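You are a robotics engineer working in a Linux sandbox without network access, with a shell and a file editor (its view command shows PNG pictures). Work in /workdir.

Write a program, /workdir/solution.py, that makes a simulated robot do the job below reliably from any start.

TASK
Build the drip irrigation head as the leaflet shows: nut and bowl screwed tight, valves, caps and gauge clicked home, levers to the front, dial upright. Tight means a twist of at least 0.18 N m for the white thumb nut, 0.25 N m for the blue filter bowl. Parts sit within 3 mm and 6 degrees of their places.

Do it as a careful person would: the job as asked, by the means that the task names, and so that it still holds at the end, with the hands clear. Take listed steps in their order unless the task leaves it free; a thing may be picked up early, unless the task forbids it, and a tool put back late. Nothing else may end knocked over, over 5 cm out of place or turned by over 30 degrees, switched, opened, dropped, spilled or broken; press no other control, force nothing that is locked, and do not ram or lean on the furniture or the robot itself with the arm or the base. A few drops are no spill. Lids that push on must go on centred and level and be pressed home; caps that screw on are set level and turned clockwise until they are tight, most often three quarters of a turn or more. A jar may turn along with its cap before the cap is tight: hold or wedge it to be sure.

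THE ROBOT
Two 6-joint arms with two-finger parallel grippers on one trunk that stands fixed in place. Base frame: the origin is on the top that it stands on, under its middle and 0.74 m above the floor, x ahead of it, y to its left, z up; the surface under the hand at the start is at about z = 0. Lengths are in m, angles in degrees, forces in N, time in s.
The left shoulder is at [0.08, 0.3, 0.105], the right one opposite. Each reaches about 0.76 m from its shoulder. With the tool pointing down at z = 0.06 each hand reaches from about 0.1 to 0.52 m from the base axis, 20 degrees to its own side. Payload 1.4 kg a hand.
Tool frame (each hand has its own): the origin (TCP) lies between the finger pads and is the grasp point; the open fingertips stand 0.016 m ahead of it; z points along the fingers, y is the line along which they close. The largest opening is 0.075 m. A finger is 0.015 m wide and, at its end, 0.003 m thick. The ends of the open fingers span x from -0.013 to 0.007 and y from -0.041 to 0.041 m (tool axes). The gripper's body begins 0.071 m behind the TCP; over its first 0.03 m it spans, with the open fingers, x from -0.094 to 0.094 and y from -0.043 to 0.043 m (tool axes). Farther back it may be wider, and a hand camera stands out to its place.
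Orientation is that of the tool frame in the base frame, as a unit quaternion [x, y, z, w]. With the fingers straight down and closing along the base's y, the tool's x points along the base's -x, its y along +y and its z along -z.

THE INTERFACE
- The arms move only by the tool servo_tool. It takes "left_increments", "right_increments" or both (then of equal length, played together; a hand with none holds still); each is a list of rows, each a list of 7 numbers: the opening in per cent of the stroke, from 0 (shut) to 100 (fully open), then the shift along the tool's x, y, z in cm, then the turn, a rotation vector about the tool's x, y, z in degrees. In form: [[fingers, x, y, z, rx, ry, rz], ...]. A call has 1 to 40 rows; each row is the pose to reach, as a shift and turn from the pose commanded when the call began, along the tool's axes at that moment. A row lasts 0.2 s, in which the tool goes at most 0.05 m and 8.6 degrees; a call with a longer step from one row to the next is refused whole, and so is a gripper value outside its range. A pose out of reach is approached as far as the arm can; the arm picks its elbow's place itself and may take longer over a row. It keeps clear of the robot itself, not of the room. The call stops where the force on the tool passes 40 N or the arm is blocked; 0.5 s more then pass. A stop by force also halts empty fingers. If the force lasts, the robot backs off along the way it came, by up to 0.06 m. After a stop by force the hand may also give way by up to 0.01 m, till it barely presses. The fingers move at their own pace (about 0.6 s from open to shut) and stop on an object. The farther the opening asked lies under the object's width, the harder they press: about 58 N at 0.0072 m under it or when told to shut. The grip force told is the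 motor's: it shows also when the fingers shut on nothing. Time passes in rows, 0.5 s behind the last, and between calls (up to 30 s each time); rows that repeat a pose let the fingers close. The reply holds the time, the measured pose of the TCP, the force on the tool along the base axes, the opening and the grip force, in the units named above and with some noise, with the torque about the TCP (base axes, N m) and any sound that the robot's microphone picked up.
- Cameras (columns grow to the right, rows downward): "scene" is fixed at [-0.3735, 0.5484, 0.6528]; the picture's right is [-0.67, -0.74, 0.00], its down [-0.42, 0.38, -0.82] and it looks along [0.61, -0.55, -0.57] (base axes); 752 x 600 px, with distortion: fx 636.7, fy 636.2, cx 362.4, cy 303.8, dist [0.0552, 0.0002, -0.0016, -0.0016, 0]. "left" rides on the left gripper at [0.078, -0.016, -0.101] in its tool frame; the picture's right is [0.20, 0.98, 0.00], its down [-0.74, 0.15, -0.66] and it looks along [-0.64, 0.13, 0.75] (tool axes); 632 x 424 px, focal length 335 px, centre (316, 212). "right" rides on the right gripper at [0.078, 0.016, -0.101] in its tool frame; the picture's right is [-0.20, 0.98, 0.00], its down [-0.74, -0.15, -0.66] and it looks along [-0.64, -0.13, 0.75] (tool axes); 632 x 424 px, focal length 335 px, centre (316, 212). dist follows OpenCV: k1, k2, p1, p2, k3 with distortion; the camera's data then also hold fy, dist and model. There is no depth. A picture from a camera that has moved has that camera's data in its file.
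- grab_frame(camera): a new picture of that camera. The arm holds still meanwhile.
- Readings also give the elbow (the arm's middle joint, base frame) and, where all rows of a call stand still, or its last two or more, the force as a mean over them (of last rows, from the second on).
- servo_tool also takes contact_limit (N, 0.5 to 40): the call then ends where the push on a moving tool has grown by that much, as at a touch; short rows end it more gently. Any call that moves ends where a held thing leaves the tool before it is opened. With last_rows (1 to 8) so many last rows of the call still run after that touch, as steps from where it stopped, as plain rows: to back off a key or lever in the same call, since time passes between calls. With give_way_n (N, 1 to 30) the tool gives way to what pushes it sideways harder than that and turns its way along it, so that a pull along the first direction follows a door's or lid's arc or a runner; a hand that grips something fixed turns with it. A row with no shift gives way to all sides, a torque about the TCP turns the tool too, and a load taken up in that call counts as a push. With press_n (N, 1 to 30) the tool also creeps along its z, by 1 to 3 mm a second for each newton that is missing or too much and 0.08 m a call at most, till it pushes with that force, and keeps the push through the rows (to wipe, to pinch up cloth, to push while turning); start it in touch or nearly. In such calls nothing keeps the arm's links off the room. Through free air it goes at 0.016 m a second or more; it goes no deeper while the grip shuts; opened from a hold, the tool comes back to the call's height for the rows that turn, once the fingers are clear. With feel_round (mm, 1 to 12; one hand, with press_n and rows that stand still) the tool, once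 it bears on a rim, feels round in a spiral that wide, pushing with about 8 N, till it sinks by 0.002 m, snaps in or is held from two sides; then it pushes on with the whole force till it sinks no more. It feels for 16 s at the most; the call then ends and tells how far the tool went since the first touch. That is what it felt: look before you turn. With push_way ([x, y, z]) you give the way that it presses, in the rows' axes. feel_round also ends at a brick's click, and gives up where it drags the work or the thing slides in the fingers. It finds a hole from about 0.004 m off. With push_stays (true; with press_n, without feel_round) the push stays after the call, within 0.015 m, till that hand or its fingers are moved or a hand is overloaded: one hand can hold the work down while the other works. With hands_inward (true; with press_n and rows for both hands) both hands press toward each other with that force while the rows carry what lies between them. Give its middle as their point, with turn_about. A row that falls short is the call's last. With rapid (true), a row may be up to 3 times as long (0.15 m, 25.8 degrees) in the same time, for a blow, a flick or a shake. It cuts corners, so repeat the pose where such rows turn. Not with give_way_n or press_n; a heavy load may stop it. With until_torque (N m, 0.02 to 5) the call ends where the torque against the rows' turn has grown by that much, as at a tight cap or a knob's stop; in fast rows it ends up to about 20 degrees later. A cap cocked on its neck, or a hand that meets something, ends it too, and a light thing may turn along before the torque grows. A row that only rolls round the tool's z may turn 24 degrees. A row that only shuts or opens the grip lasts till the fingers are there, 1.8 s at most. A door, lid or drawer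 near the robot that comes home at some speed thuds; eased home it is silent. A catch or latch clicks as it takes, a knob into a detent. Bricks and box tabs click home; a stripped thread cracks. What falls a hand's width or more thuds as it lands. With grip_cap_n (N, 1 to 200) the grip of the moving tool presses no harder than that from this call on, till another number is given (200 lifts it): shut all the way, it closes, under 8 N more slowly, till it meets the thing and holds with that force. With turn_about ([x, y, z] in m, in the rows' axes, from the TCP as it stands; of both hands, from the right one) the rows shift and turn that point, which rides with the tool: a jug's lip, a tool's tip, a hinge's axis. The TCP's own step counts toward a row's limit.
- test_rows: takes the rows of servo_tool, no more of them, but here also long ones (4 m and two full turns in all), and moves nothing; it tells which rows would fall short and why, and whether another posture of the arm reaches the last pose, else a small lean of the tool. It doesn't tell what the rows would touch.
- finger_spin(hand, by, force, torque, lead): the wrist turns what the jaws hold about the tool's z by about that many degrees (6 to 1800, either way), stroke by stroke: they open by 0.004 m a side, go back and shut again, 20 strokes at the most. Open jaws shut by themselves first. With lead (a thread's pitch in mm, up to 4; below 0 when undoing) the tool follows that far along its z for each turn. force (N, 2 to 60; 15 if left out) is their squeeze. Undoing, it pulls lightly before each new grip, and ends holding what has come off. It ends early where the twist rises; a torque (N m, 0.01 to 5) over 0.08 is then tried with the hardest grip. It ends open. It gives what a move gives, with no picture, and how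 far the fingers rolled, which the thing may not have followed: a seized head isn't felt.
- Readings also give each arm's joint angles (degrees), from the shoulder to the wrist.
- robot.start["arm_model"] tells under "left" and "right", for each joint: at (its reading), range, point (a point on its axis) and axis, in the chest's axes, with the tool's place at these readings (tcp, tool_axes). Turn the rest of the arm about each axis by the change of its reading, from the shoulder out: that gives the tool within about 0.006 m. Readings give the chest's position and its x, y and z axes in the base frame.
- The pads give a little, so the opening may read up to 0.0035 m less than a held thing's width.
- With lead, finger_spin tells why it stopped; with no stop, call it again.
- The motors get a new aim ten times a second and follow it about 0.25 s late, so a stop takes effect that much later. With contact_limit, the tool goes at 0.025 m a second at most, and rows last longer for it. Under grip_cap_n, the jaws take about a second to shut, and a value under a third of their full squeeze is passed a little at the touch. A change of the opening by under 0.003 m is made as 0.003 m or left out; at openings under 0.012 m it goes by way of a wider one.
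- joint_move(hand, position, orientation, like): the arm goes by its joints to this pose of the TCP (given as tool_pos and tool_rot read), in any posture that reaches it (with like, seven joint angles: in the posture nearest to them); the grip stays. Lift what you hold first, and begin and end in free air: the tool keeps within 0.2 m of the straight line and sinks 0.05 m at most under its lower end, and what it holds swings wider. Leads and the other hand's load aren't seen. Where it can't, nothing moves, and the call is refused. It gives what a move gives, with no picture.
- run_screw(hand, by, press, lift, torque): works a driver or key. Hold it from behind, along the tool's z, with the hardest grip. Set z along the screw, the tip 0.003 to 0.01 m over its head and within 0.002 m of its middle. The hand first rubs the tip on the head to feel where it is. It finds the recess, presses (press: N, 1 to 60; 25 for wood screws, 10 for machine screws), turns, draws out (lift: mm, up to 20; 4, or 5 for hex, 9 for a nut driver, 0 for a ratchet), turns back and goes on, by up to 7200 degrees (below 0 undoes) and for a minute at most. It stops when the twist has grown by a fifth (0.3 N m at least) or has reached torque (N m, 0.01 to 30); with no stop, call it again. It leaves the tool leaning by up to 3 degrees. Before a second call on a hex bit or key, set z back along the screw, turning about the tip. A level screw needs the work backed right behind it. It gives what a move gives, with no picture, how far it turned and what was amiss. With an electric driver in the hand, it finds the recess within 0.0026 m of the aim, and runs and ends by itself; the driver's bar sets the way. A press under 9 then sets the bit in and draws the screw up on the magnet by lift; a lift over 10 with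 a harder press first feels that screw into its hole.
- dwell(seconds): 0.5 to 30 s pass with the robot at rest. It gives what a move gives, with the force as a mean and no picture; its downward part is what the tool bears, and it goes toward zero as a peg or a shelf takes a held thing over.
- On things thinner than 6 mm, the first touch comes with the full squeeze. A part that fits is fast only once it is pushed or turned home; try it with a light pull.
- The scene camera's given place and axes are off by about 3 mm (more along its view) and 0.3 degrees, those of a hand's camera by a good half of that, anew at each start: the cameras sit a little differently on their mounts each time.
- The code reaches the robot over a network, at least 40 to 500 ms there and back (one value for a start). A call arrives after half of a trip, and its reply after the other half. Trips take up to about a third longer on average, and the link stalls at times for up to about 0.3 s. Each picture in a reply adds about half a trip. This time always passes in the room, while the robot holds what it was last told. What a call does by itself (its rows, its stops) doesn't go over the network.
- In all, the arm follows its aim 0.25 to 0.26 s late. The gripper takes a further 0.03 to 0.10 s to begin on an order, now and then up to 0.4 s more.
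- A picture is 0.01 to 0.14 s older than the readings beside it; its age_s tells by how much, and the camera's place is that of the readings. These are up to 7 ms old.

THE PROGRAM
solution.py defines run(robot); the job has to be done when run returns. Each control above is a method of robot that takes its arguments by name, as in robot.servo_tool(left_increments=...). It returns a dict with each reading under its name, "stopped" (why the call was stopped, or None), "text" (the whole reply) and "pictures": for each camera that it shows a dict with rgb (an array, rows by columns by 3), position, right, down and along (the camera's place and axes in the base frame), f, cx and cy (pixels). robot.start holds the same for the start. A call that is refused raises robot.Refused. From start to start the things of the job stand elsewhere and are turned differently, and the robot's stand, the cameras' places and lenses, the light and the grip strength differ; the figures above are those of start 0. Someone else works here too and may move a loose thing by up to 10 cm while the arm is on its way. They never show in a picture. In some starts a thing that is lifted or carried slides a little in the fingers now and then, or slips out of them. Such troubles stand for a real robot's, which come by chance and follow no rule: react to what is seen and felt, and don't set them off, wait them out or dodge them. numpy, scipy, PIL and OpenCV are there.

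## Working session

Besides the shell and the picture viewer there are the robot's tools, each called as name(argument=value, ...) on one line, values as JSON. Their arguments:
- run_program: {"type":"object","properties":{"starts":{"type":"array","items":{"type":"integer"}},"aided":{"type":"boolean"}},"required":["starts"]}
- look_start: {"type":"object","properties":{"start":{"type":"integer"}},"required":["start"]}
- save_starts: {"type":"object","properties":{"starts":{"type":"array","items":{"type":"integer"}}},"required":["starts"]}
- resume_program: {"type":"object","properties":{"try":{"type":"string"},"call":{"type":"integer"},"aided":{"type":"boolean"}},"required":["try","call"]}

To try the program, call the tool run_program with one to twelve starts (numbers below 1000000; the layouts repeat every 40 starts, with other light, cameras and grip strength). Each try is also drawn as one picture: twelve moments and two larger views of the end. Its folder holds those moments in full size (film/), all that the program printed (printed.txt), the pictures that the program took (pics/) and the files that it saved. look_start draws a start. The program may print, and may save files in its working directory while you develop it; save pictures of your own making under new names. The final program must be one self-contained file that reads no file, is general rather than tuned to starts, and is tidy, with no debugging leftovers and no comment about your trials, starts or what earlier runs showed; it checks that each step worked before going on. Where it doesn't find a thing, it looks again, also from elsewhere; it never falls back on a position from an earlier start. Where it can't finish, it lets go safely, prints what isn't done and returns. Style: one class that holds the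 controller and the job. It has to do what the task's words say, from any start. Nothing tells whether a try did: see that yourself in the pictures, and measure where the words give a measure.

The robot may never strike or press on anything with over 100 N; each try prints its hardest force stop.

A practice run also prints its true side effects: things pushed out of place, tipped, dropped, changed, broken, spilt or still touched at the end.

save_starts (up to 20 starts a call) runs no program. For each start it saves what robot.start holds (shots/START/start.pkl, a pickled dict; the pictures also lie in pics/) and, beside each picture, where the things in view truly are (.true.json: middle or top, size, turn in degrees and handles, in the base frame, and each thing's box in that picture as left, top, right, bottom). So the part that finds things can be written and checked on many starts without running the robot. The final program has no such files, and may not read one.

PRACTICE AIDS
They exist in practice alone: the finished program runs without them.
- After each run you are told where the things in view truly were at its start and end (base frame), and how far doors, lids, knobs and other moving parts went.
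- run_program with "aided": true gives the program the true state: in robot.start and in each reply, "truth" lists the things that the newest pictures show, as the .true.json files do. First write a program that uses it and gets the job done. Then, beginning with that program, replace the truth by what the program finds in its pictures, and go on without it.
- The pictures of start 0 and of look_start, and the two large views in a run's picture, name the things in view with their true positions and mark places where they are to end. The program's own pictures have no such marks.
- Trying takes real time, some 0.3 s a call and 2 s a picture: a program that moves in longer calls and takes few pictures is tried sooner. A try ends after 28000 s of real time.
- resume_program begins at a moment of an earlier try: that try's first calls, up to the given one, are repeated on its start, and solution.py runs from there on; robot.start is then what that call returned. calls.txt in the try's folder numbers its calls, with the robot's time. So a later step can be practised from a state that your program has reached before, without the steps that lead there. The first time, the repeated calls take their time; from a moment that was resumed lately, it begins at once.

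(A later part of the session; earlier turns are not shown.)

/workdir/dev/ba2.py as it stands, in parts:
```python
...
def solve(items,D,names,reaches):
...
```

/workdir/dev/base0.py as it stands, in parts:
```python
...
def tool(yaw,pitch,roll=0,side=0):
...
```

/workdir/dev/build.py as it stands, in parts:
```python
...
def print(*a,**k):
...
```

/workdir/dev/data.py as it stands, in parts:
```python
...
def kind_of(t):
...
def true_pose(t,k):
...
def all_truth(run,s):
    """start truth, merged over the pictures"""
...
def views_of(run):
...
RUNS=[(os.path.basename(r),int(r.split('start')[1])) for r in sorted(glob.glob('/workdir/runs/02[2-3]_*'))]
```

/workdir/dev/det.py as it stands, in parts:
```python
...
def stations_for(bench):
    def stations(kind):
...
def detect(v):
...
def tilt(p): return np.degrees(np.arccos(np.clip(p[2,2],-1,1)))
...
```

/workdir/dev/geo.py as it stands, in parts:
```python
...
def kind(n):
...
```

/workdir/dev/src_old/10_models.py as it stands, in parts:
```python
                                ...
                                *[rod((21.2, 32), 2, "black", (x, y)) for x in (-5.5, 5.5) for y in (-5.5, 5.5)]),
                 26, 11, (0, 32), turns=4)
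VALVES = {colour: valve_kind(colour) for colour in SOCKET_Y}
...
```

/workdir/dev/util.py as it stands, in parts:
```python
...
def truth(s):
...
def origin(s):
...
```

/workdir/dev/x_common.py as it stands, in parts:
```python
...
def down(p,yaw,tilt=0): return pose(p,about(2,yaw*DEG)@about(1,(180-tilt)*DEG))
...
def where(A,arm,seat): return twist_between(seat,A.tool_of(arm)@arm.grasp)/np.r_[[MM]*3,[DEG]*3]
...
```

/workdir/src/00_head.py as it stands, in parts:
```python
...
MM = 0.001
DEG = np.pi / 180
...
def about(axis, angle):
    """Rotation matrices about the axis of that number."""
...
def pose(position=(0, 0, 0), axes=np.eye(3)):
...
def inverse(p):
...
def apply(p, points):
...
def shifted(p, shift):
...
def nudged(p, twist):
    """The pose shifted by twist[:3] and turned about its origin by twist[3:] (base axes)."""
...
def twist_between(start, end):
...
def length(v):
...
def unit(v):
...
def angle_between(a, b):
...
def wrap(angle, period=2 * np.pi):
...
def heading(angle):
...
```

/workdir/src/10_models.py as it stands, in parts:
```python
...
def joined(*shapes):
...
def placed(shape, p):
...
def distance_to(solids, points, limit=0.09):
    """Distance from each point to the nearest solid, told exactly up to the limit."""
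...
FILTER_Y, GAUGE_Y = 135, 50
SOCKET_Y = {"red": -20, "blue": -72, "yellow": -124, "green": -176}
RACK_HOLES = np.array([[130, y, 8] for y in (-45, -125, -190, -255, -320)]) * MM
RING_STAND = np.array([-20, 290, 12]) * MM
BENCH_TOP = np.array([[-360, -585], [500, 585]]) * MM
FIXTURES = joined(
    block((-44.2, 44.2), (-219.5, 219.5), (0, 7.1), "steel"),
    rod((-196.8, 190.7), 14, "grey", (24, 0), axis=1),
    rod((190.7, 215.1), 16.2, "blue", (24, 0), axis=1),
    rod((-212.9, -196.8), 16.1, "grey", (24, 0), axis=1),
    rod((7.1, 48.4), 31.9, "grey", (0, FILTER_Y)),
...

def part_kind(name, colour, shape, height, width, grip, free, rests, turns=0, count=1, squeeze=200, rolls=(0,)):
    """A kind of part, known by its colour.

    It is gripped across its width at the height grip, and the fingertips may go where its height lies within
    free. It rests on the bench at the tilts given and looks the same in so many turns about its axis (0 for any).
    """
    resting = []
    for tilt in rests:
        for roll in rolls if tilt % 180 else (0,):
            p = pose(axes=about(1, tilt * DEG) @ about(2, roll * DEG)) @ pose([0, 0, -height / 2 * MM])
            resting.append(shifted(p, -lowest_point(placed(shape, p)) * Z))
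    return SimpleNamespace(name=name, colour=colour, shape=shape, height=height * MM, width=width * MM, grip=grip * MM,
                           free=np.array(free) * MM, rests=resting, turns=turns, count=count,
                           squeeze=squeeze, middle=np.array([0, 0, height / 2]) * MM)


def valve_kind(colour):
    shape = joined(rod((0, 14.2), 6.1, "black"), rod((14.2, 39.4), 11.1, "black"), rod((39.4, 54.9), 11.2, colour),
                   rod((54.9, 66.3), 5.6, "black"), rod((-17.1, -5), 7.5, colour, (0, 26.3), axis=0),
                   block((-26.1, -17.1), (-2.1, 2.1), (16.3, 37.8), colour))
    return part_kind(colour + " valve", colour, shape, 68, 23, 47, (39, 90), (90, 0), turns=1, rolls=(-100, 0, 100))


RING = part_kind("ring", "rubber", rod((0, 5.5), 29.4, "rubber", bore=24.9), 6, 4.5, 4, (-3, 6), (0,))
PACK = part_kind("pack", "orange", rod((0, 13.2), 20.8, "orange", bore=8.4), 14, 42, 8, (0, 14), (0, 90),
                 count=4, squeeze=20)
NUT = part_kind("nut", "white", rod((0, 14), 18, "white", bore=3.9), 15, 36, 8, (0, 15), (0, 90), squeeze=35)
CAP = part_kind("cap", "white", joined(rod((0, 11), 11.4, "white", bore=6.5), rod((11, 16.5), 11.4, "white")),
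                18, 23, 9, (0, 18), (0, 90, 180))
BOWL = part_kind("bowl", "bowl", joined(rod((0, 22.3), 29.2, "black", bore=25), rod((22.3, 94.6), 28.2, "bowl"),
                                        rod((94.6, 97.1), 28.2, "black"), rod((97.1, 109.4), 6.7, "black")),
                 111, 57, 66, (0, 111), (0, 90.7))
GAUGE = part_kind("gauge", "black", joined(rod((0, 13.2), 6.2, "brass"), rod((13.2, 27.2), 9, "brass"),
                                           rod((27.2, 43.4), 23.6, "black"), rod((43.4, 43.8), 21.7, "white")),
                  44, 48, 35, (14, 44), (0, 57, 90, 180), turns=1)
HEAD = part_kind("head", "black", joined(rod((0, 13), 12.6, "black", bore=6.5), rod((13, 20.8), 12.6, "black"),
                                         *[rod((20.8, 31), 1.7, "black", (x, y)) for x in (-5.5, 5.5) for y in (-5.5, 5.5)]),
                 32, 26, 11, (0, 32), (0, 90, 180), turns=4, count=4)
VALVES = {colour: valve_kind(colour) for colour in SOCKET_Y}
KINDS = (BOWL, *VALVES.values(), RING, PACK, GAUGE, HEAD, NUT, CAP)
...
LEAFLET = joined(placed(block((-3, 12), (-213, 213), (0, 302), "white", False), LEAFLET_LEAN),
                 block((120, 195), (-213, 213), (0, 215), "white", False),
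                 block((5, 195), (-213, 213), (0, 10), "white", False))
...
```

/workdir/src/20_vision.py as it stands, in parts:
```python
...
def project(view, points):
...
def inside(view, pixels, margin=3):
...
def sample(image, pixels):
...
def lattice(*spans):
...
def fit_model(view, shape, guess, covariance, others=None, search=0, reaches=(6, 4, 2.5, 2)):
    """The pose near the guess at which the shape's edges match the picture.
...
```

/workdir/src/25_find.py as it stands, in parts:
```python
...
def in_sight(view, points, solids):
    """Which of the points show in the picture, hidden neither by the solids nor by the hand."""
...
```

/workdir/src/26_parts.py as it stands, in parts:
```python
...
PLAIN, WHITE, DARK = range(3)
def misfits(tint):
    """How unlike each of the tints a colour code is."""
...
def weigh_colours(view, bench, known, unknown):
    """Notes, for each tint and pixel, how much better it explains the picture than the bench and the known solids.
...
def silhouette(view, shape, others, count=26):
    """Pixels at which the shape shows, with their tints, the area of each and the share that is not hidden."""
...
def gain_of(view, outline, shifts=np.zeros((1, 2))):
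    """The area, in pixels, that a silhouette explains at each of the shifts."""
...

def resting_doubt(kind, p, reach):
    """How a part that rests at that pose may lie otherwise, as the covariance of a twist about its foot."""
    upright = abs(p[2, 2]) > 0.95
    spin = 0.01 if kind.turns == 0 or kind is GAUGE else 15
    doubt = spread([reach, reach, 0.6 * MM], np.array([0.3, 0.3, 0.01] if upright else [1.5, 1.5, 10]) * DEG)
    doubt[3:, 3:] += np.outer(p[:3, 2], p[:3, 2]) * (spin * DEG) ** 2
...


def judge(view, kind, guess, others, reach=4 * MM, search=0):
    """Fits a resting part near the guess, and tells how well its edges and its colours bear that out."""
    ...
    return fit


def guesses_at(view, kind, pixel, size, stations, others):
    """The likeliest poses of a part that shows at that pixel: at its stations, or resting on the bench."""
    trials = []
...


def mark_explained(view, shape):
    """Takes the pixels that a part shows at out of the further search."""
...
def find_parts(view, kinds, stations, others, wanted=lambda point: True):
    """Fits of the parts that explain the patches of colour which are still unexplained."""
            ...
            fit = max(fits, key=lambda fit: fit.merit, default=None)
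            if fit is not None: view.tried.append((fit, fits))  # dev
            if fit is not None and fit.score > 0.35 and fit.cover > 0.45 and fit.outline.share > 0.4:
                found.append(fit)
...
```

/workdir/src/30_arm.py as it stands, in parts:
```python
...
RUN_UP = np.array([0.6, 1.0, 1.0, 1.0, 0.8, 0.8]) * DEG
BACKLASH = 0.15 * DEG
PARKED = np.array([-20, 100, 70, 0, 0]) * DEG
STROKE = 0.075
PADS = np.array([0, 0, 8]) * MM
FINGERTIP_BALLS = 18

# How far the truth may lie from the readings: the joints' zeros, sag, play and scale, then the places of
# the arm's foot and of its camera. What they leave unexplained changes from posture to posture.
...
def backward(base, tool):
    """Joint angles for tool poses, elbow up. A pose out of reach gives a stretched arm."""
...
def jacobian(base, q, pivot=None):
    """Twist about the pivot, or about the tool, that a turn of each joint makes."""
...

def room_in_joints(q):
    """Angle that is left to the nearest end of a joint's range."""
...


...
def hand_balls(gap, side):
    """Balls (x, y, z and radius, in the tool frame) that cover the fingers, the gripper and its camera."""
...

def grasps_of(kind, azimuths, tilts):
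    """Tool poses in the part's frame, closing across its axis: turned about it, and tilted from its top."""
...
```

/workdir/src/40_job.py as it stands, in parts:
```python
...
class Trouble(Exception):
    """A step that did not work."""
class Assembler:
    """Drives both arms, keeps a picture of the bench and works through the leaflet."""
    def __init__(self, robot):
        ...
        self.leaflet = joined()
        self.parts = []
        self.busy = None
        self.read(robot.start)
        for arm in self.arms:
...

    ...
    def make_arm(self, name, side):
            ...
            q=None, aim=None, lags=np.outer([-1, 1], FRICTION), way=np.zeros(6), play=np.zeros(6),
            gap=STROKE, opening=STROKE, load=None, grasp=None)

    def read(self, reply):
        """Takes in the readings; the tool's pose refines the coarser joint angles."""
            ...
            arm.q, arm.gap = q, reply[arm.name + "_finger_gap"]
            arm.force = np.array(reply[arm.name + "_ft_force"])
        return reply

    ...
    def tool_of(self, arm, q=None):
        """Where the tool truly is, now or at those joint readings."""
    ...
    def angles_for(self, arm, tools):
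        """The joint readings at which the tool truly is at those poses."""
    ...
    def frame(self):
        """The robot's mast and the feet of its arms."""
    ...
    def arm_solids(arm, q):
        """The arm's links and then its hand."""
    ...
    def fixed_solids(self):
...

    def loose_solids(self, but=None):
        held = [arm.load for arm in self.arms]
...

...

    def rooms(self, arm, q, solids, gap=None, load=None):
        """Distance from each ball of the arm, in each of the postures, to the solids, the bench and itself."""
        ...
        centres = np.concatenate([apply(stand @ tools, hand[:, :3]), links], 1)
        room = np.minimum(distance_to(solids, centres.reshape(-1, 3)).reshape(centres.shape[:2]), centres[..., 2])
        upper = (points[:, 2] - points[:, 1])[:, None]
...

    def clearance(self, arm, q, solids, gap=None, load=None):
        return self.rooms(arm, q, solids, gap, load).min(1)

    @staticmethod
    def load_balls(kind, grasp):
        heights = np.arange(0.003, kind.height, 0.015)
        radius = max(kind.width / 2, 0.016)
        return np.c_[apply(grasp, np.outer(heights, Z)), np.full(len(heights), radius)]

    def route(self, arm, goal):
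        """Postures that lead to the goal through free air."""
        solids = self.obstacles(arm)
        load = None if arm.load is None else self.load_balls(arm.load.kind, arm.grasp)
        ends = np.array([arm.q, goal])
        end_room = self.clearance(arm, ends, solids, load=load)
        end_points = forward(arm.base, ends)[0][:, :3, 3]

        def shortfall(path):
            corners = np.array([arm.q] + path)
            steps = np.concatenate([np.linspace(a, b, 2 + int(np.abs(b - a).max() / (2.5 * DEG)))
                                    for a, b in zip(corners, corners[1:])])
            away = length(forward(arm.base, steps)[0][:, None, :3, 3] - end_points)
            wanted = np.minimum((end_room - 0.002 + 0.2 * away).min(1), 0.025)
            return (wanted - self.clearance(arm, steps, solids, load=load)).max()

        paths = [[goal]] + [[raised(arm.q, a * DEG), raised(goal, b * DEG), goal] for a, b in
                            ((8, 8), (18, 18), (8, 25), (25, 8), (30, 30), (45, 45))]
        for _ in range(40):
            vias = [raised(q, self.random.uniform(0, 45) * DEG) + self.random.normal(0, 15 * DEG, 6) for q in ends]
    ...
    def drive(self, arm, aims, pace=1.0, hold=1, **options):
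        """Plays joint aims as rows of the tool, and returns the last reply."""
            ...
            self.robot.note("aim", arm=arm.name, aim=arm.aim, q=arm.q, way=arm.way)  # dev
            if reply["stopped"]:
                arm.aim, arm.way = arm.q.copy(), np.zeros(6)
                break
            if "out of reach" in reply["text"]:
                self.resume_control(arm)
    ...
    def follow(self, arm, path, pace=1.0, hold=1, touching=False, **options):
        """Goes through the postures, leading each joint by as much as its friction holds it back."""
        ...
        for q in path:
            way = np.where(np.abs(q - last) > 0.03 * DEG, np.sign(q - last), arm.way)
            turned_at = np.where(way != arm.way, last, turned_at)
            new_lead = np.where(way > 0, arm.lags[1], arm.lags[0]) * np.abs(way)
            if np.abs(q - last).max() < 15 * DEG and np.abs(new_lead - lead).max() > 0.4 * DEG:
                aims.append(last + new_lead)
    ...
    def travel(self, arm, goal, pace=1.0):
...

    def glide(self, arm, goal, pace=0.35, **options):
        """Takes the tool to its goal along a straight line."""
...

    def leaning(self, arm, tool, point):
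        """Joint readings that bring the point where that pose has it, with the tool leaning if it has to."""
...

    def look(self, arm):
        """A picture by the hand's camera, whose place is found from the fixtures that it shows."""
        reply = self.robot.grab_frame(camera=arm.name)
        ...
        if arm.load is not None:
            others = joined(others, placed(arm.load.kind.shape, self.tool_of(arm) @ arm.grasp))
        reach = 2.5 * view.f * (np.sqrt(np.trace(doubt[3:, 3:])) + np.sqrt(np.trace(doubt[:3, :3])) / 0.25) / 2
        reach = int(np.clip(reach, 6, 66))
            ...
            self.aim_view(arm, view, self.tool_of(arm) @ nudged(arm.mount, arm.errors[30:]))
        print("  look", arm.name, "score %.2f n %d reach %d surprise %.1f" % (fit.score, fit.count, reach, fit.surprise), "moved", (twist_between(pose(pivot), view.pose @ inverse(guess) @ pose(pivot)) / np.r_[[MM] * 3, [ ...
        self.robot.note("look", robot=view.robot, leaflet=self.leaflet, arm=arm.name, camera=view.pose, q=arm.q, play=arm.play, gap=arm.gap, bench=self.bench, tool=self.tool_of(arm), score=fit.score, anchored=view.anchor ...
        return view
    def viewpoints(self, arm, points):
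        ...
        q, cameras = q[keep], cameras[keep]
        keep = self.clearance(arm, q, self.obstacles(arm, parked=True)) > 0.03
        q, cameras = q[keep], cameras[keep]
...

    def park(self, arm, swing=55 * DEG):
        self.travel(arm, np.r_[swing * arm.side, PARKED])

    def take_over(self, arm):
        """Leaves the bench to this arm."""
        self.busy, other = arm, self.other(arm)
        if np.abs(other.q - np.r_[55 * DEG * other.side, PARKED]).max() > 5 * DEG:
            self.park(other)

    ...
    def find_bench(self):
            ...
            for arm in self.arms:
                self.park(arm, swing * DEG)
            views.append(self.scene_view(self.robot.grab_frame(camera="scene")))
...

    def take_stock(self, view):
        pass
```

View /tmp/a.png

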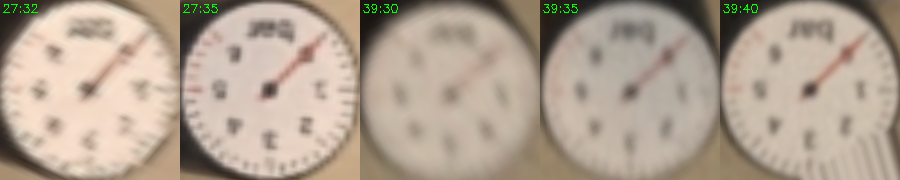

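```bash
cd /workdir; python3 - <<'E'
s=open('src/26_parts.py').read()
a=s.index('def judge('); b=s.index('def guesses_at')
s=s[:a]+'''def read_dial(view, p):
    """The gauge's pose, turned so that it agrees with the dial's needle and figures; None if they don't show."""
    angles = np.arange(0, 360, 3) * DEG
    points = apply(p, np.arange(5, 14)[:, None, None] * MM * heading(angles) + 0.0438 * Z)
    rim = points[-1, ::5]
    if unit(view.pose[:3, 3] - rim[0]) @ p[:3, 2] < 0.4 or not in_sight(view, rim, joined()).all():
        return None
    darkness = -np.log(sample(view.image, project(view, points))[..., 1] + 12)
    darkness -= np.mean([np.roll(darkness, k, 1) for k in range(-7, 8)], 0)
    needle, figures = darkness[:4].mean(0), darkness[6:].mean(0)
    best = needle.argmax()
    if needle[best] < 0.01 + 1.8 * needle[np.abs(wrap(angles - angles[best])) > 25 * DEG].max():
        return None
    rough = angles[best] - 135 * DEG
    fine = np.angle(figures @ np.exp(8j * angles)) / 8
    return p @ pose(axes=about(2, rough + wrap(fine - rough, 45 * DEG)))


def wrong_end(view, kind, p):
    """From 0 to 1: how clearly a cap or a head shows the camera its other end than the pose has it."""
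    facing = unit(view.pose[:3, 3] - apply(p, kind.middle)) @ p[:3, 2]
    level = (kind.shape[1]["centre"][2] + kind.shape[1]["half"][2]) * (facing > 0)
    circles = [radius * heading(np.arange(12) * 30 * DEG) + level * Z for radius in (0.003, 0.0098)]
    middle, rim = (np.median(np.log(sample(view.image, project(view, apply(p, circle))) + 12)) for circle in circles)
    hollow = np.clip((rim - middle - 0.1) / 0.25, 0, 1)
    return abs(hollow - (facing < 0)) * min(abs(facing) / 0.25, 1)


def judge(view, kind, guess, others):
    """Fits a resting part near the guess, and tells how well its edges and its colours bear that out."""
    fit = fit_model(view, kind.shape, guess, resting_doubt(kind, guess, 4 * MM), others, 0, (4, 2.5, 2))
    fit.kind, fit.outline = kind, silhouette(view, placed(kind.shape, fit.pose), others, 40)
    fit.gain = gain_of(view, fit.outline)[0]
    fit.cover = fit.gain / (fit.outline.area * max((fit.outline.tints != PLAIN).sum(), 1))
    fit.merit = fit.gain * (0.25 + fit.score)
    if kind is CAP or kind is HEAD:
        fit.merit *= (1 - 0.35 * wrong_end(view, kind, fit.pose)) * (0.9 if fit.pose[2, 2] < -0.5 else 1)
    fit.quality = fit.score * fit.outline.share ** 2 / length(fit.pose[:3, 3] - view.pose[:3, 3])
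    return fit


'''+s[b:]
s=s.replace("fit.outline.share > 0.4:","fit.outline.share > 0.45 and fit.outline.whole > 0.62:").replace("            if fit is not None: view.tried.append((fit, fits))  # dev\n","            if fit is not None and hasattr(view, 'tried'): view.tried.append((fit, fits))  # dev\n")
open('src/26_parts.py','w').write(s)
E
cd dev; cat > t.py <<'E'
from det import *
for run,s in RUNS:
    TT=all_truth(run,s); T=[t for t in TT if 'gauge' in t['name']][0]; H=[]
    for v in list(views_of(run))[4:]:
        if v.n['arm']=='right' and v.no<30: continue
        M=v.n['bench']@pose(-origin(s))
        for f in detect(v):
            if f.kind is GAUGE:
                p=read_dial(v,f.pose); print(s,v.no,'tilt %.0f'%tilt(f.pose),'q %.1f'%f.quality,None if p is None else np.degrees(np.arctan2(p[1,0],p[0,0])).round(1),T['yaw']+90)
            if f.kind is HEAD and tilt(f.pose)<10:
                t=min([t for t in TT if 'head' in t['name']],key=lambda t:length(apply(M,t['centre'])-f.pose[:3,3]))
                H.append((round(f.quality,1),round(wrap(np.degrees(np.arctan2(f.pose[1,0],f.pose[0,0]))-t['yaw'],90))))
    print(sorted((float(a),b) for a,b in H))
E
OMP_NUM_THREADS=1 python3 t.py & OMP_NUM_THREADS=1 python3 det.py | grep -v "^(" | cut -c1-150; wait
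```

```text
10 39 tilt 180 q 1.7 None -50.0
10 55 tilt 180 q 1.8 None -50.0
[(1.9, 3), (2.0, 1), (2.1, 0), (2.2, 1), (2.3, 0)]
15 30 tilt 58 q 1.4 None 203.0
15 33 tilt 57 q 1.2 None 203.0
[(0.3, 10), (1.1, 42), (1.4, 2), (1.5, -2), (1.6, 2), (2.0, 0), (2.2, -1), (2.3, 0), (2.3, 0), (2.6, 0)]
19 32 tilt 59 q 1.4 None 175.0
19 44 tilt 57 q 2.0 -170.4 175.0
19 54 tilt 57 q 0.6 None 175.0
[(1.2, -31), (1.5, 42), (1.7, 41), (2.0, 4), (2.1, 26)]
27 32 tilt 0 q 1.2 None -53.0
27 35 tilt 0 q 2.4 -53.3 -53.0
[(1.5, 37), (2.1, -1), (2.1, 26), (2.2, -1), (2.2, -1), (2.2, 0), (2.2, 0), (2.2, 2), (2.4, 0), (2.4, 0)]
39 30 tilt 1 q 1.4 None 0.0
39 35 tilt 0 q 1.7 -0.5 0.0
39 40 tilt 0 q 1.7 None 0.0
[(1.6, -37), (1.6, 37), (1.9, -5), (1.9, 24), (2.0, 0), (2.0, 30), (2.3, 1)]
4 30 tilt 92 q 1.7 None 89.0
4 35 tilt 89 q 1.8 None 89.0
4 49 tilt 90 q 1.7 None 89.0
[(1.4, 1), (1.6, -2), (1.7, 0), (1.7, 1), (1.7, 6), (1.7, 35), (1.8, -2), (1.8, 0), (2.1, 0), (2.1, 2), (2.2, 0), (2.3, 0), (2.4, -1)]
FALSE 022_start15:30 head px [177.  64.] score 0.37 cover 0.50 share 0.57 dist 0.41 tilt 0
POSE 022_start15:62 head px [199. 123.] score 0.43 cover 0.67 share 1.00 dist 0.39 tilt 0 true 90
MISS 022_start19 42 head [418. 144.] dist 0.42 [('head', 0.7, np.float64(0.14), np.float64(1.0))]
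MISS 022_start19 54 blue valve [572. 182.] dist 0.34 [('blue valve', 0.59, np.float64(0.37), np.float64(1.0))]
MISS 022_start19 62 bowl [408.  84.] dist 0.37 [('gauge', 0.09, np.float64(0.67), np.float64(1.0))]
{'ok': 283, 'miss': 3, 'false': 1, 'pose': 1} 0.8 s a view
```

```bash
cd /workdir; python3 - <<'E'
s=open('src/26_parts.py').read()
a=s.index('def wrong_end(')
s=s[:a]+'''def read_barbs(view, p):
    """The head's pose, turned so that its barbs lie where the picture is darkest; None if that is unclear."""
    if unit(view.pose[:3, 3] - p[:3, 3]) @ p[:3, 2] < 0.5:
        return None
    angles = np.arange(0, 360, 1.5) * DEG
    radius, height = lattice([6.8, 7.8, 8.8], [22.5, 24.5, 26.5, 28.5, 30.5]).T[:, :, None, None] * MM
    points = apply(p, radius * heading(angles + 45 * DEG) + height * Z)
    darkness = -np.log(sample(view.image, project(view, points)).mean(2) + 12).reshape(-1, 60).mean(0)
    darkness = np.mean([np.roll(darkness, k) for k in range(-5, 6)], 0)
    best = angles[darkness.argmax()]
    lead = darkness.max() - darkness[np.abs(wrap(angles[:60] - best, 90 * DEG)) > 22 * DEG].max()
    view.lead = lead  # dev
    return p @ pose(axes=about(2, wrap(best, 90 * DEG))) if lead > 0.0 else None


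'''+s[a:]
open('src/26_parts.py','w').write(s)
E
cd dev; cat > t.py <<'E'
from det import *
for run,s in RUNS:
    TT=all_truth(run,s); H=[]
    for v in list(views_of(run))[4:]:
        if v.n['arm']=='right' and v.no<30: continue
        M=v.n['bench']@pose(-origin(s)); b=v.n['bench']; known=placed(FIXTURES,b); unk=joined(v.robot,v.n['leaflet']); weigh_colours(v,b,known,unk)
        for f in find_parts(v,(GAUGE,HEAD),stations_for(b),joined(known,unk)):
            if f.kind is HEAD and tilt(f.pose)<10:
                t=min([t for t in TT if 'head' in t['name']],key=lambda t:length(apply(M,t['centre'])-f.pose[:3,3])); p=read_barbs(v,f.pose)
                if p is not None and t['tilt']==0: H.append((round(float(v.lead),3),round(wrap(np.degrees(np.arctan2(p[1,0],p[0,0]))-t['yaw'],90))))
    print(sorted(H))
E
OMP_NUM_THREADS=1 python3 t.py
```

```text
[(0.094, 0), (0.146, -2), (0.246, 1), (0.298, 0), (0.312, 2)]
[(0.011, -13), (0.019, 21), (0.115, 5), (0.156, -2), (0.187, 1), (0.202, 1), (0.228, 0), (0.249, 0), (0.326, 0)]
[(0.002, -27), (0.01, -23), (0.012, 11), (0.193, 2), (0.204, 0)]
[(0.005, -16), (0.009, -20), (0.022, -41), (0.024, 1), (0.058, 15), (0.061, -7), (0.061, 12), (0.068, -9), (0.142, 5), (0.232, 3)]
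[(0.007, -38), (0.009, 16), (0.013, 15), (0.031, 8), (0.051, -15), (0.077, 2), (0.12, 0)]
[(0.012, -15), (0.02, -12), (0.021, -16), (0.021, 7), (0.035, -15), (0.113, 2), (0.136, -1), (0.138, -2), (0.153, 1), (0.174, 1), (0.214, 0), (0.243, 0), (0.334, 0)]
```

```bash
cd /workdir; python3 - <<'E'
s=open('src/26_parts.py').read()
s=s.replace("    view.lead = lead  # dev\n","    view.lead = lead  # dev\n").replace("if lead > 0.0 else None","if lead > 0.09 else None")
s=s.replace('''def wrong_end(''','''def read_turn(view, kind, p):
    """The pose with the turn about the part's axis that the view shows, or None."""
    return read_dial(view, p) if kind is GAUGE else read_barbs(view, p) if kind is HEAD else p


def turned_like(p, old):
    """The pose, turned about its own axis to lie nearest to the old one."""
    across = old[:3, 0] @ p[:3, :3]
    return p @ pose(axes=about(2, np.arctan2(across[1], across[0])))


def wrong_end(''')
s=s.replace('''def resting_doubt(''','''def bare_share(view, outline):
    """The share of a silhouette in which the bench shows instead."""
    x, y = np.rint(outline.pixels[outline.tints != PLAIN]).astype(int).T
    return np.mean(view.misfits[PLAIN, y, x] < 3) if len(x) else 0.0


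def resting_doubt(''')
open('src/26_parts.py','w').write(s)

s=open('src/30_arm.py').read()
a=s.index('def grasps_of')
s=s[:a]+'''def load_balls(kind, grasp):
    heights = np.arange(0.003, kind.height, 0.015)
    radius = kind.shape["half"][:, :2].max()
    return np.c_[apply(grasp, np.outer(heights, Z)), np.full(len(heights), max(radius, 0.014))]


def grasps_of(kind):
    """Tool poses in the part's frame, by their turn about its axis and their tilt, and what speaks against each.

    The fingers close across the part's axis. The ring is taken by its wall, with either finger inside.
    """
    if kind is RING:
        sides = pose([[0, 0.026, -0.0133], [0, -0.026, -0.0133]])
        return pose(0.004 * Z, about(2, SPINS) @ about(1, np.pi))[:, None] @ sides, np.zeros((len(SPINS), 2))
    spin, tilt = lattice(SPINS, np.arange(-175, 181, 5) * DEG).T
    beyond = 0.0015 + 0.006 * np.abs(np.cos(tilt)) + 0.007 * np.abs(np.sin(tilt))
    height = np.where(np.cos(tilt) >= 0, np.maximum(kind.grip, kind.free[0] + beyond),
                      np.minimum(kind.grip, kind.free[1] - beyond))
    tools = pose(np.outer(height, Z), about(2, spin) @ about(1, np.pi - tilt)) @ pose(-PADS)
    balls = hand_balls(kind.width + 0.008, 0)
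    room = distance_to(kind.shape, apply(tools, balls[:, :3]).reshape(-1, 3)).reshape(len(tools), -1) - balls[:, 3]
    costs = np.where(room.min(1) > 0, 2 * np.maximum(1 - room.min(1) / 0.003, 0), np.inf)
    return tools.reshape(len(SPINS), -1, 4, 4), costs.reshape(len(SPINS), -1)
'''
s=s.replace("FINGERTIP_BALLS = 18\n","FINGERTIP_BALLS = 18\nSPINS = np.arange(0, 360, 15) * DEG\n")
open('src/30_arm.py','w').write(s)

s=open('src/40_job.py').read()
s=s.replace('''        self.parts = []
        self.busy = None
''','''        self.seats = []
        self.parts = []
        self.grasps = {kind.name: grasps_of(kind) for kind in KINDS}
        self.busy = None
        self.last_seen = None
        self.snaps = 0
''')
s=s.replace("gap=STROKE, opening=STROKE, load=None, grasp=None)","gap=STROKE, opening=STROKE, load=None)")
s=s.replace('''            arm.force = np.array(reply[arm.name + "_ft_force"])
''','''            arm.force = np.array(reply[arm.name + "_ft_force"])  # dev
            arm.twist = reply[arm.name + "_wrist_torque"][2]
        self.snaps += "snap" in str(reply.get("heard"))
''')
a=s.index('    def loose_solids'); b=s.index('    def rooms')
s=s[:a]+'''    def loose_parts(self, kind=None):
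        return [part for part in self.parts if not part.fitted and (kind is None or part.kind is kind)]

    def loose_solids(self, but=None):
        return joined(*[placed(part.kind.shape, part.pose) for part in self.loose_parts() if part is not but])

    def obstacles(self, arm, but=None, parked=False):
        """All that the arm has to keep clear of, with the other arm where it is or as it is when parked."""
        other = self.other(arm)
        things = joined() if self.bench is None else joined(self.fixed_solids(), self.loose_solids(but), self.leaflet)
        return joined(things, self.frame(), self.arm_solids(other, parked_posture(other) if parked else other.q))

'''+s[b:]
s=s.replace('''    def rooms(self, arm, q, solids, gap=None, load=None):''','''    def rooms(self, arm, q, solids, gap=None, load=None, floor=0.0):''')
s=s.replace("room = np.minimum(distance_to(solids, centres.reshape(-1, 3)).reshape(centres.shape[:2]), centres[..., 2])","room = distance_to(solids, centres.reshape(-1, 3)).reshape(centres.shape[:2])\n        room = np.minimum(room, centres[..., 2] - floor)")
a=s.index('    def clearance'); b=s.index('    def route')
s=s[:a]+s[b:]
s=s.replace('''        load = None if arm.load is None else self.load_balls(arm.load.kind, arm.grasp)
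''','''        load = None if arm.load is None else load_balls(arm.load.kind, arm.load.grasp)
        gap = max(arm.gap, arm.opening)
''')
s=s.replace("self.clearance(arm, ends, solids, load=load)","self.rooms(arm, ends, solids, gap, load, 0.03).min(1)")
s=s.replace("self.clearance(arm, steps, solids, load=load)","self.rooms(arm, steps, solids, gap, load, 0.03).min(1)")
s=s.replace("self.clearance(arm, q, self.obstacles(arm, parked=True)) > 0.03","self.rooms(arm, q, self.obstacles(arm, parked=True), STROKE).min(1) > 0.03")
s=s.replace('''            if reply["stopped"]:
                arm.aim, arm.way = arm.q.copy(), np.zeros(6)
                break
''','''            if reply["stopped"] or reply.get("heard"): print("    !", reply["t"], reply["stopped"], reply.get("heard"), arm.force)  # dev
            if reply["stopped"]:
                arm.aim, arm.way = arm.q.copy(), np.zeros(6)
            if arm.load is not None and arm.gap < 0.4 * arm.load.gap:
                name, arm.load, self.last_seen = arm.load.kind.name, None, self.tool_of(arm)[:3, 3] * [1, 1, 0]
                raise Trouble("the %s slipped out of the fingers" % name)
            if reply["stopped"]:
                break
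''')
s=s.replace('''            way = np.where(np.abs(q - last) > 0.03 * DEG, np.sign(q - last), arm.way)
            turned_at = np.where(way != arm.way, last, turned_at)
            new_lead = np.where(way > 0, arm.lags[1], arm.lags[0]) * np.abs(way)
''','''            moving = np.abs(q - last) > 0.03 * DEG
            way = np.where(moving, np.sign(q - last), arm.way)
            turned_at = np.where(way != arm.way, last, turned_at)
            new_lead = np.where(moving, np.where(way > 0, arm.lags[1], arm.lags[0]), lead)
''')
a=s.index('    def glide'); b=s.index('    def leaning')
s=s[:a]+'''    def line_to(self, arm, goal, point, start=None):
        """Postures that take the tool's point straight to where the goal has it."""
        start = (self.tool_of(arm) if start is None else start) @ pose(point)
        twist = twist_between(start, goal @ pose(point))
        count = 1 + int(max(length(twist[:3]) / 0.012, length(twist[3:]) / (4 * DEG)))
        return [self.leaning(arm, nudged(start, twist * (k + 1) / count) @ pose(-point), point) for k in range(count)]

    def glide(self, arm, goal, point=PADS, pace=0.35, touching=False):
        reply = self.follow(arm, self.line_to(arm, goal, point), pace, 2, touching)
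        if reply["stopped"] and not touching:
            raise Trouble("the %s hand ran into something" % arm.name)

    def with_elbow_still(self, arm, q, point, place):
        """The posture near q that has the tool's point at that place.

        A joint at rest sticks and then jumps. With the elbow still, these jumps don't throw the tool aside.
        """
        q = q.copy()
        for _ in range(3):
            now = apply(self.tool_of(arm, q), point)
            q[[0, 1, 3]] += np.linalg.solve(jacobian(arm.base, q, now)[:3, [0, 1, 3]], place - now)
        return q

    def approach(self, arm, goal, point, height, within):
        """Brings the tool's point that high over its place at the goal, all joints taking a short run-up."""
        place = apply(goal, point) + height * Z
        q = self.with_elbow_still(arm, self.angles_for(arm, goal), point, place)
        before = self.angles_for(arm, shifted(self.tool_of(arm, q), 0.008 * Z))
        run_up = np.where(q >= before, 1, -1) * np.maximum(np.abs(q - before), RUN_UP)
        run_up[[0, 4, 5]] = np.where(np.abs(q - before) < RUN_UP / 2, RUN_UP, run_up)[[0, 4, 5]]
        if self.follow(arm, [q - run_up, q - 0.5 * run_up, q], 0.6, hold=2)["stopped"]:
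            raise Trouble("the %s hand ran into something" % arm.name)
        self.trim(arm, point, place, within)

    def sink(self, arm, point, place, then=()):
        """Lowers the tool's point to the place with the elbow still, and goes on through the postures then."""
        now = apply(self.tool_of(arm), point)
        path = [self.with_elbow_still(arm, arm.q, point, now + share * (place - now)) for share in (0.5, 1)]
        return self.follow(arm, path + list(then), 0.25, hold=2, touching=True)

    def trim(self, arm, point, place, within):
        """Moves the tool's point sideways over the place, by the two joints that run smoothly enough for that."""
        for _ in range(4):
            now = apply(self.tool_of(arm), point)
            self.robot.note("miss", miss=place - now)  # dev
            if length((place - now)[:2]) < within:
                return
            step = np.zeros(6)
            step[[0, 3]] = np.linalg.lstsq(jacobian(arm.base, arm.q, now)[:2, [0, 3]], (place - now)[:2], rcond=None)[0]
            step = np.clip(step, -1.2 * DEG, 1.2 * DEG)
            turned = (np.abs(step) > 0.06 * DEG) & (np.sign(step) != arm.way)
            arm.way = np.where(turned, np.sign(step), arm.way)
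            lead = np.where(turned, 0.8 * np.where(step > 0, arm.lags[1], arm.lags[0]), arm.aim - arm.q)
            self.drive(arm, [arm.q + step + lead], hold=2)
        self.robot.note("miss", miss=place - apply(self.tool_of(arm), point))  # dev

    def relax(self, arm):
        """Takes all push off the tool."""
        self.drive(arm, [arm.q])
        arm.way = np.zeros(6)

'''+s[b:]
s=s.replace("self.tool_of(arm) @ arm.grasp))\n        reach","self.tool_of(arm) @ arm.load.grasp))\n        reach")
s=s.replace("(arm.load.kind.name, arm.grasp), parts=[(p.kind.name, p.pose, p.fitted) for p in self.parts if p is not arm.load])","(arm.load.kind.name, arm.load.grasp), parts=[(p.kind.name, p.pose, p.fitted) for p in self.parts])")
s=s.replace('''    def look(self, arm):
        """A picture by the hand's camera, whose place is found from the fixtures that it shows."""''','''    def look(self, arm):
        """A picture by the hand's camera, whose place is found from the fixtures that it shows."""''')
s=s.replace('''        print("  look", arm.name, "score''','''        if not view.anchored or fit.surprise > 3.5: print("    look", arm.name, "score''')
s=s.replace('''    def park(self, arm, swing=55 * DEG):
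        self.travel(arm, np.r_[swing * arm.side, PARKED])

''','')
s=s.replace('''        if np.abs(other.q - np.r_[55 * DEG * other.side, PARKED]).max() > 5 * DEG:
            self.park(other)''','''        if np.abs(other.q - parked_posture(other)).max() > 5 * DEG:
            self.travel(other, parked_posture(other))''')
s=s.replace("self.park(arm, swing * DEG)","self.travel(arm, parked_posture(arm, swing * DEG))")
s=s.replace('''    def take_stock(self, view):
        pass
''','''    def stations(self, kind):
        """Poses off the bare bench at which a part of that kind may stand, and those that such parts were seen at."""
        stands = [RING_STAND] if kind is RING else RACK_HOLES if kind.racked else []
        seats = [seat.loose for seat in self.seats if not seat.done][:1]
        return ([self.bench @ pose(stand) for stand in stands] + [part.pose for part in self.loose_parts(kind)]
                + [place.pose for place in seats if place.kind is kind])

    def note_part(self, view, part, fit):
        """Takes over what the fit says of a part; a turn that the view doesn't show stays as it was."""
        same = part.kind is fit.kind and angle_between(part.pose[:3, 2], fit.pose[:3, 2]) < 15 * DEG
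        turned = read_turn(view, fit.kind, fit.pose)
        part.turn_known = turned is not None or same and part.turn_known
        part.pose = turned if turned is not None else turned_like(fit.pose, part.pose) if same else fit.pose
        part.kind, part.quality = fit.kind, fit.quality

    def take_stock(self, view, near=None):
        """Brings the list of loose parts up to date with the view, all over or only round the point near."""
        def wanted(point):
            return near is None or length((point - near)[:2]) < 0.11

        def overlap(one, other):
            return distance_to(placed(one.kind.shape, one.pose), apply(other.pose, other.kind.middle[None]))[0] < 0.004

        known, unknown = self.fixed_solids(), joined(view.robot, self.leaflet)
        weigh_colours(view, self.bench, known, unknown)
        others, expected = joined(known, unknown), []
        for part in self.loose_parts():
            shape = placed(part.kind.shape, part.pose)
            outline = silhouette(view, shape, joined(others, self.loose_solids(but=part)))
            if outline.share > 0.45 and outline.whole > 0.65 and wanted(part.pose[:3, 3]):
                expected.append((part, bare_share(view, outline)))
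            elif outline.whole > 0:
                mark_explained(view, shape)
        kinds = [kind for kind in KINDS if any(seat.kind is kind and not seat.done for seat in self.seats)]
        confirmed = []
        for fit in find_parts(view, kinds, self.stations, others, wanted):
            part = next((part for part in self.loose_parts() if overlap(part, fit) or overlap(fit, part)), None)
            if part is None:
                part = SimpleNamespace(kind=None, pose=fit.pose, fitted=False, quality=0.0, turn_known=False)
                self.parts.append(part)
            if fit.quality * (1 if part.kind is fit.kind else 0.75) > part.quality:
                self.note_part(view, part, fit)
            confirmed.append(part)
        for part, bare in expected:
            if any(part is other for other in confirmed):
                continue
            fit = judge(view, part.kind, part.pose, joined(others, self.loose_solids(but=part)))
            if fit.score > 0.55 and fit.cover > 0.1:
                if fit.quality > part.quality:
                    self.note_part(view, part, fit)
            elif length(part.pose[:3, 3] - view.pose[:3, 3]) < 0.55:
                part.quality *= 0.6
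                if bare > 0.6 or part.quality < 0.3:
                    self.forget(part)

    def forget(self, part):
        self.parts = [other for other in self.parts if other is not part]
        self.last_seen = part.pose[:3, 3] * [1, 1, 0]

    def all_found(self):
        """Whether a part has been seen well for each seat that is still empty."""
        return all(sum(part.quality > 0.9 for part in self.loose_parts(kind))
                   >= sum(seat.kind is kind and not seat.done for seat in self.seats) for kind in KINDS)
''')
open('src/40_job.py','w').write(s)

s=open('src/30_arm.py').read()
s=s.replace('''def room_in_joints(q):''','''def parked_posture(arm, swing=55 * DEG):
    return np.array([swing * arm.side, -20 * DEG, 100 * DEG, 70 * DEG, 0, 0])


def room_in_joints(q):''').replace("PARKED = np.array([-20, 100, 70, 0, 0]) * DEG\n","")
open('src/30_arm.py','w').write(s)
s=open('src/10_models.py').read()
s=s.replace("rests, turns=0, count=1, squeeze=200, rolls=(0,)):","rests, turns=0, squeeze=200, rolls=(0,), racked=False):")
s=s.replace("rests=resting, turns=turns, count=count,\n                           squeeze=squeeze, middle","rests=resting, turns=turns, squeeze=squeeze, racked=racked,\n                           middle")
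s=s.replace("turns=1, rolls=(-100, 0, 100))","turns=1,\n                     rolls=(-100, 0, 100), racked=True)").replace("(0, 90),\n                 count=4, squeeze=20)","(0, 90), squeeze=20)").replace("(0, 57, 90, 180), turns=1)","(0, 57, 90, 180), turns=1, racked=True)").replace("turns=4, count=4)","turns=4)")
open('src/10_models.py','w').write(s)
E
cat > src/50_plan.py <<'E'

    # ------------------------------------------------------------ choosing grasps and places

    def make_seats(self):
        """The parts' seats in the leaflet's order.

        Heights are those of a part's foot: where it is to end, where it rests before it is fastened, and where
        it passes the rims on its way down.
        """
        def add(kind, y, home, loose, rims, fastening=None, thread=None):
            def place(final):
                return make_place(kind, self.bench @ pose([0, y * MM, loose * MM]), np.array(rims) * MM, final,
                                  pushed=final and fastening == "push")

            self.seats.append(SimpleNamespace(kind=kind, pose=self.bench @ pose([0, y * MM, home * MM]), done=False,
                                              loose=place(False), final=place(True), fastening=fastening, thread=thread))

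        add(RING, FILTER_Y, 50, 68, [80])
        for number in range(4):
            add(PACK, FILTER_Y, 72 + 14 * number, 72 + 14 * number, [138, 125])
        add(NUT, FILTER_Y, 128, 135, [138], "screw", SimpleNamespace(pitch=1.2 * MM, grip=9 * MM, twist=0.36))
        add(BOWL, FILTER_Y, 56, 65, [143, 128, 72], "screw", SimpleNamespace(pitch=3 * MM, grip=57 * MM, twist=0.5))
        add(GAUGE, GAUGE_Y, 44, 46, [58], "push")
        add(CAP, FILTER_Y, 156, 158, [167], "push")
        for colour, y in SOCKET_Y.items():
            add(VALVES[colour], y, 44, 46, [58], "push")
        for y in SOCKET_Y.values():
            add(HEAD, y, 99, 101, [112], "push")

    def free_spots(self, part):
        """Clear spots on the bench that suit the one arm, the other, or both."""
        points = apply(self.bench, lattice(*[np.arange(low + 0.12, high - 0.1, 0.025) for low, high in BENCH_TOP.T], [0]))
        solids = joined(self.fixed_solids(), self.loose_solids(but=part), self.leaflet, self.frame())
        room = np.minimum(distance_to(solids, points + 0.012 * Z), distance_to(solids, points + 0.1 * Z) - 0.015)
        strain = np.array([(length((points - arm.base)[:, :2]) - 0.29) ** 2 for arm in self.arms])
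        spots = []
        for weights in ((1, 0), (0, 1), (1, 1)) * 2:
            best = np.argmin(weights @ strain - 0.6 * room)
            if room[best] > 0.02 + part.kind.shape["half"][:, :2].max():
                spots.append(points[best])
            room = np.where(length(points - points[best]) < 0.08, 0, room)
        return spots

    def spare_places(self, part, lying):
        """Places where the part can be put down to be gripped anew."""
        kind = part.kind
        if kind is RING:
            return [make_place(kind, self.bench @ pose(RING_STAND + 0.002 * Z))]
        if kind.racked:
            holes = apply(self.bench, RACK_HOLES)
            empty = distance_to(self.loose_solids(but=part), holes + 0.01 * Z) > 0.012
            places = [make_place(kind, pose(hole), [0.022]) for hole in holes[empty]]
        else:
            places = [make_place(kind, pose(spot)) for spot in self.free_spots(part)]
        if lying:
            rest = next(rest for rest in kind.rests[::-1] if abs(rest[2, 2]) < 0.1)
            places += [make_place(kind, pose(spot, about(2, yaw)) @ rest) for spot in self.free_spots(part)[:3]
                       for yaw in SPINS[::2]]
        return places

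    def grasp_costs(self, arm, part, place, grasps):
        """What speaks against holding the part at that place, and just above it, by each of the grasps."""
        kind, tools = part.kind, (place.pose @ grasps).reshape(-1, 4, 4)
        costs = np.full(len(tools), np.inf)
        lean = np.arccos(-tools[:, 2, 2].clip(-1, 1))
        chosen = np.nonzero((lean < (26 if place.pushed else 61) * DEG) & (np.abs(tools[:, 2, 1]) < 0.3))[0]
        stages = np.array([tools[chosen], shifted(tools[chosen], place.rise * Z)])
        near = room_in_joints(backward(arm.base, stages)).min(0) > -6 * DEG
        chosen, stages = chosen[near], stages[:, near]
        if len(chosen):
            solids = self.obstacles(arm, but=part, parked=True)
            if kind is RING:
                solids = solids[length((solids["centre"] - place.pose[:3, 3])[:, :2]) > 0.01]
            q = self.angles_for(arm, stages)
            spare = room_in_joints(q).min(0)
            rooms = self.rooms(arm, q, solids, min(kind.width + 0.012, STROKE), floor=-0.001)
            rooms = rooms.reshape(q.shape[:2] + (-1,)).min(0)
            rooms[:, FINGERTIP_BALLS:] -= 0.002
            cost = 2 * np.maximum(1 - spare / (7 * DEG), 0) ** 2 + 0.3 * (np.maximum(1 - rooms / 0.012, 0) ** 2).sum(1)
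            cost += (lean[chosen] / ((14 if place.pushed else 40) * DEG)) ** 2 + (tools[chosen, 2, 1] / 0.15) ** 2
            cost += 0.15 * (q[0, :, 5] / (90 * DEG)) ** 2 + (length(stages[0, :, :2, 3] - arm.base[:2]) / 0.45) ** 4
            if kind is RING and place.final:
                outward = unit((place.pose[:3, 3] - arm.base) * [1, 1, 0])
                cost += 1 + (stages[0, :, :3, 3] - place.pose[:3, 3]) @ outward / 0.026
            costs[chosen] = np.where((spare > 1.0 * DEG) & (rooms.min(1) > 0), cost, np.inf)
        return costs.reshape(grasps.shape[:-2])

    def turn_away(self, arm, tools, settled):
        """What it costs to bring the hand round to those poses; more so once it has had its look."""
        turned = length(twist_between(self.tool_of(arm), tools.reshape(-1, 4, 4))[:, 3:]).reshape(tools.shape[:-2])
        if arm is not self.busy:
            return 0 * turned + (3 if settled else 0.8)
        return np.minimum(turned / (30 * DEG), 3) if settled else 0.1 * turned

    def plan(self, part, seat, settled=False):
        """The arm and the grasp with which the part's cheapest way to its seat begins.

        Each of the places that it may pass through gets the cost from there on, for each turn of the part.
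        """
        kind = part.kind
        grasps, own = self.grasps[kind.name]
        here = make_place(kind, part.pose)
        first = np.array([self.grasp_costs(arm, part, here, grasps) + own + self.turn_away(arm, part.pose @ grasps, settled)
                          for arm in self.arms])
        places = [seat.final, seat.loose] if seat.fastening == "push" else [seat.final]
        if kind is RING and length(part.pose[:3, 3] - apply(self.bench, RING_STAND)) > 0.007:
            places = []
        tables = []
        for widened in (False, True):
            if widened:
                places = places + self.spare_places(part, lying=part.pose[2, 2] < -0.5)
            tables += [[self.grasp_costs(arm, part, place, grasps) for arm in self.arms] for place in places[len(tables):]]
            if not places:
                continue
            turned = np.stack([np.roll(tables, -spin, 2) for spin in range(len(SPINS))], 1)
            to_go = np.array([place.ends if place.final or kind is not RING else 0 * SPINS + 9 for place in places])
            for _ in range(4):
                onward = (turned + to_go[..., None, None, None]).min((0, 1))
                again = 4 + (turned + own + onward).min((2, 3, 4))
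                to_go = np.where([[place.final] for place in places], to_go, np.minimum(to_go, again))
            total = first + onward
            if total.min() - first.min() < 9:
                break
        side, spin, tilt = np.unravel_index(total.argmin(), total.shape)
        return SimpleNamespace(cost=total.min(), arm=self.arms[side], grasp=grasps[spin, tilt], places=places, to_go=to_go)

    def choose_place(self, arm, places, to_go, settled):
        """The best place for the load as it sits in the fingers, and the pose that it is to rest at."""
        grasps = pose(axes=about(2, SPINS)) @ inverse(arm.load.grasp)
        costs = to_go + [self.grasp_costs(arm, arm.load, place, grasps) + self.turn_away(arm, place.pose @ grasps, settled)
                         for place in places]
        if not np.isfinite(costs.min()):
            raise Trouble("the %s cannot be put in its place as it is held" % arm.load.kind.name)
        number, spin = np.unravel_index(costs.argmin(), costs.shape)
        return places[number], places[number].pose @ pose(axes=about(2, SPINS[spin]))
E
cat >> src/30_arm.py <<'E'


def make_place(kind, p, rims=(), final=False, pushed=False):
    """Where a part can rest, with the heights of the rims that it passes on its way there."""
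    right = np.arange(len(SPINS)) % (len(SPINS) // kind.turns if kind.turns else 1) == 0
    return SimpleNamespace(kind=kind, pose=p, rims=list(rims), final=final, pushed=pushed,
                           rise=max([0.02] + [rim + 0.008 - p[2, 3] for rim in rims]),
                           ends=np.where(right & final, 0, np.inf))
E
cat > dev/plan_test.py <<'E'
"""offline: plans every step of a layout from the true start poses"""
from data import *
import time
class R:
    def note(self,*a,**k): pass
def tilt(p): return np.degrees(np.arccos(np.clip(p[2,2],-1,1)))
def setup(s):
    r=R(); r.start=pickle.load(open(f'/workdir/shots/{s}/start.pkl','rb')); A=Assembler(r); A.bench=pose(origin(s)); A.make_seats()
    lf=[t for t in truth(s) if 'leaflet' in t['name']]
    if lf:
        yaw=(lf[0]['yaw']+90)*DEG; A.leaflet=placed(LEAFLET,pose(np.array(lf[0]['centre'])*[1,1,0]-0.096*heading(yaw),about(2,yaw)))
    T=[]
    for t in truth(s):
        if kind_of(t) and not any(u['name']==t['name'] and length(np.array(u['centre'])-t['centre'])<0.012 for u in T): T.append(t)
    for t in T:
        k=kind_of(t); p=true_pose(t,k)
        if t['tilt']>20:
            rest=min(k.rests,key=lambda r:abs(tilt(r)-t['tilt'])); yaw=t['yaw']+(180 if k is HEAD else 90 if 'valve' in k.name else 0)
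            p=pose(np.array(t['centre'])*[1,1,0],about(2,yaw*DEG))@rest
        A.parts.append(SimpleNamespace(kind=k,pose=p,fitted=False,quality=2,turn_known=True))
    for arm in A.arms: arm.q=parked_posture(arm)
    return A
def simulate(A,s,verbose=False):
    out=[]
    for seat in A.seats:
        c=A.loose_parts(seat.kind); w=seat.kind.name.split()[0][:4]
        if not c:
            A.parts.append(SimpleNamespace(kind=seat.kind,pose=seat.pose,fitted=True)); seat.done=True; out.append(w+':?'); continue
        part=min(c,key=lambda p:A.plan(p,seat).cost) if len(c)>1 else c[0]; txt=''; c0=None
        for hop in range(5):
            pl=A.plan(part,seat); c0=pl.cost if c0 is None else c0
            if not np.isfinite(pl.cost): txt+='FAIL(t%.0f at %s)'%(tilt(part.pose),part.pose[:2,3].round(2)); break
            arm=pl.arm; A.busy=arm; part.grasp=inverse(pl.grasp); A.forget(part); arm.load=part
            place,target=A.choose_place(arm,pl.places,pl.to_go,False); arm.load=None; A.parts.append(part)
            txt+=arm.name[0].upper()+('' if place.final else 's' if place is seat.loose else 'r' if place.rims else 'b' if tilt(target)<5 else 'l')
            if verbose: print(w,arm.name,'lean %.0f -> %.0f'%(180-tilt(part.pose@pl.grasp),180-tilt(target@pl.grasp)),'cost %.1f'%pl.cost,target[:3,3].round(3))
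            part.pose=target
            if place.final: break
        if len(txt)>1 or c0>9: out.append('%s:%s(%.0f)'%(w,txt,c0))
        part.pose=seat.pose; part.fitted=True; seat.done=True
    return ' '.join(o for o in out if not o.endswith('?'))
if __name__=='__main__':
    for s in map(int,sys.argv[1:]):
        t=time.time(); A=setup(s); n=len(A.parts); print(s,n,simulate(A,s,len(sys.argv)==2),'%.0fs'%(time.time()-t),flush=True)
E
cd dev; OMP_NUM_THREADS=1 python3 plan_test.py 10
```

```text
Traceback (most recent call last):
  File "/workdir/dev/plan_test.py", line 2, in <module>
    from data import *
  File "/workdir/dev/data.py", line 1, in <module>
    from ov import *
  File "/workdir/dev/ov.py", line 2, in <module>
    from lib import *
  File "/workdir/dev/lib.py", line 5, in <module>
    exec(compile(open(_f).read(),_f,'exec'))
         ~~~~~~~^^^^^^^^^^^^^^^^^^^^^^^^^^^
  File "/workdir/src/50_plan.py", line 4
    def make_seats(self):
IndentationError: unexpected indent
```

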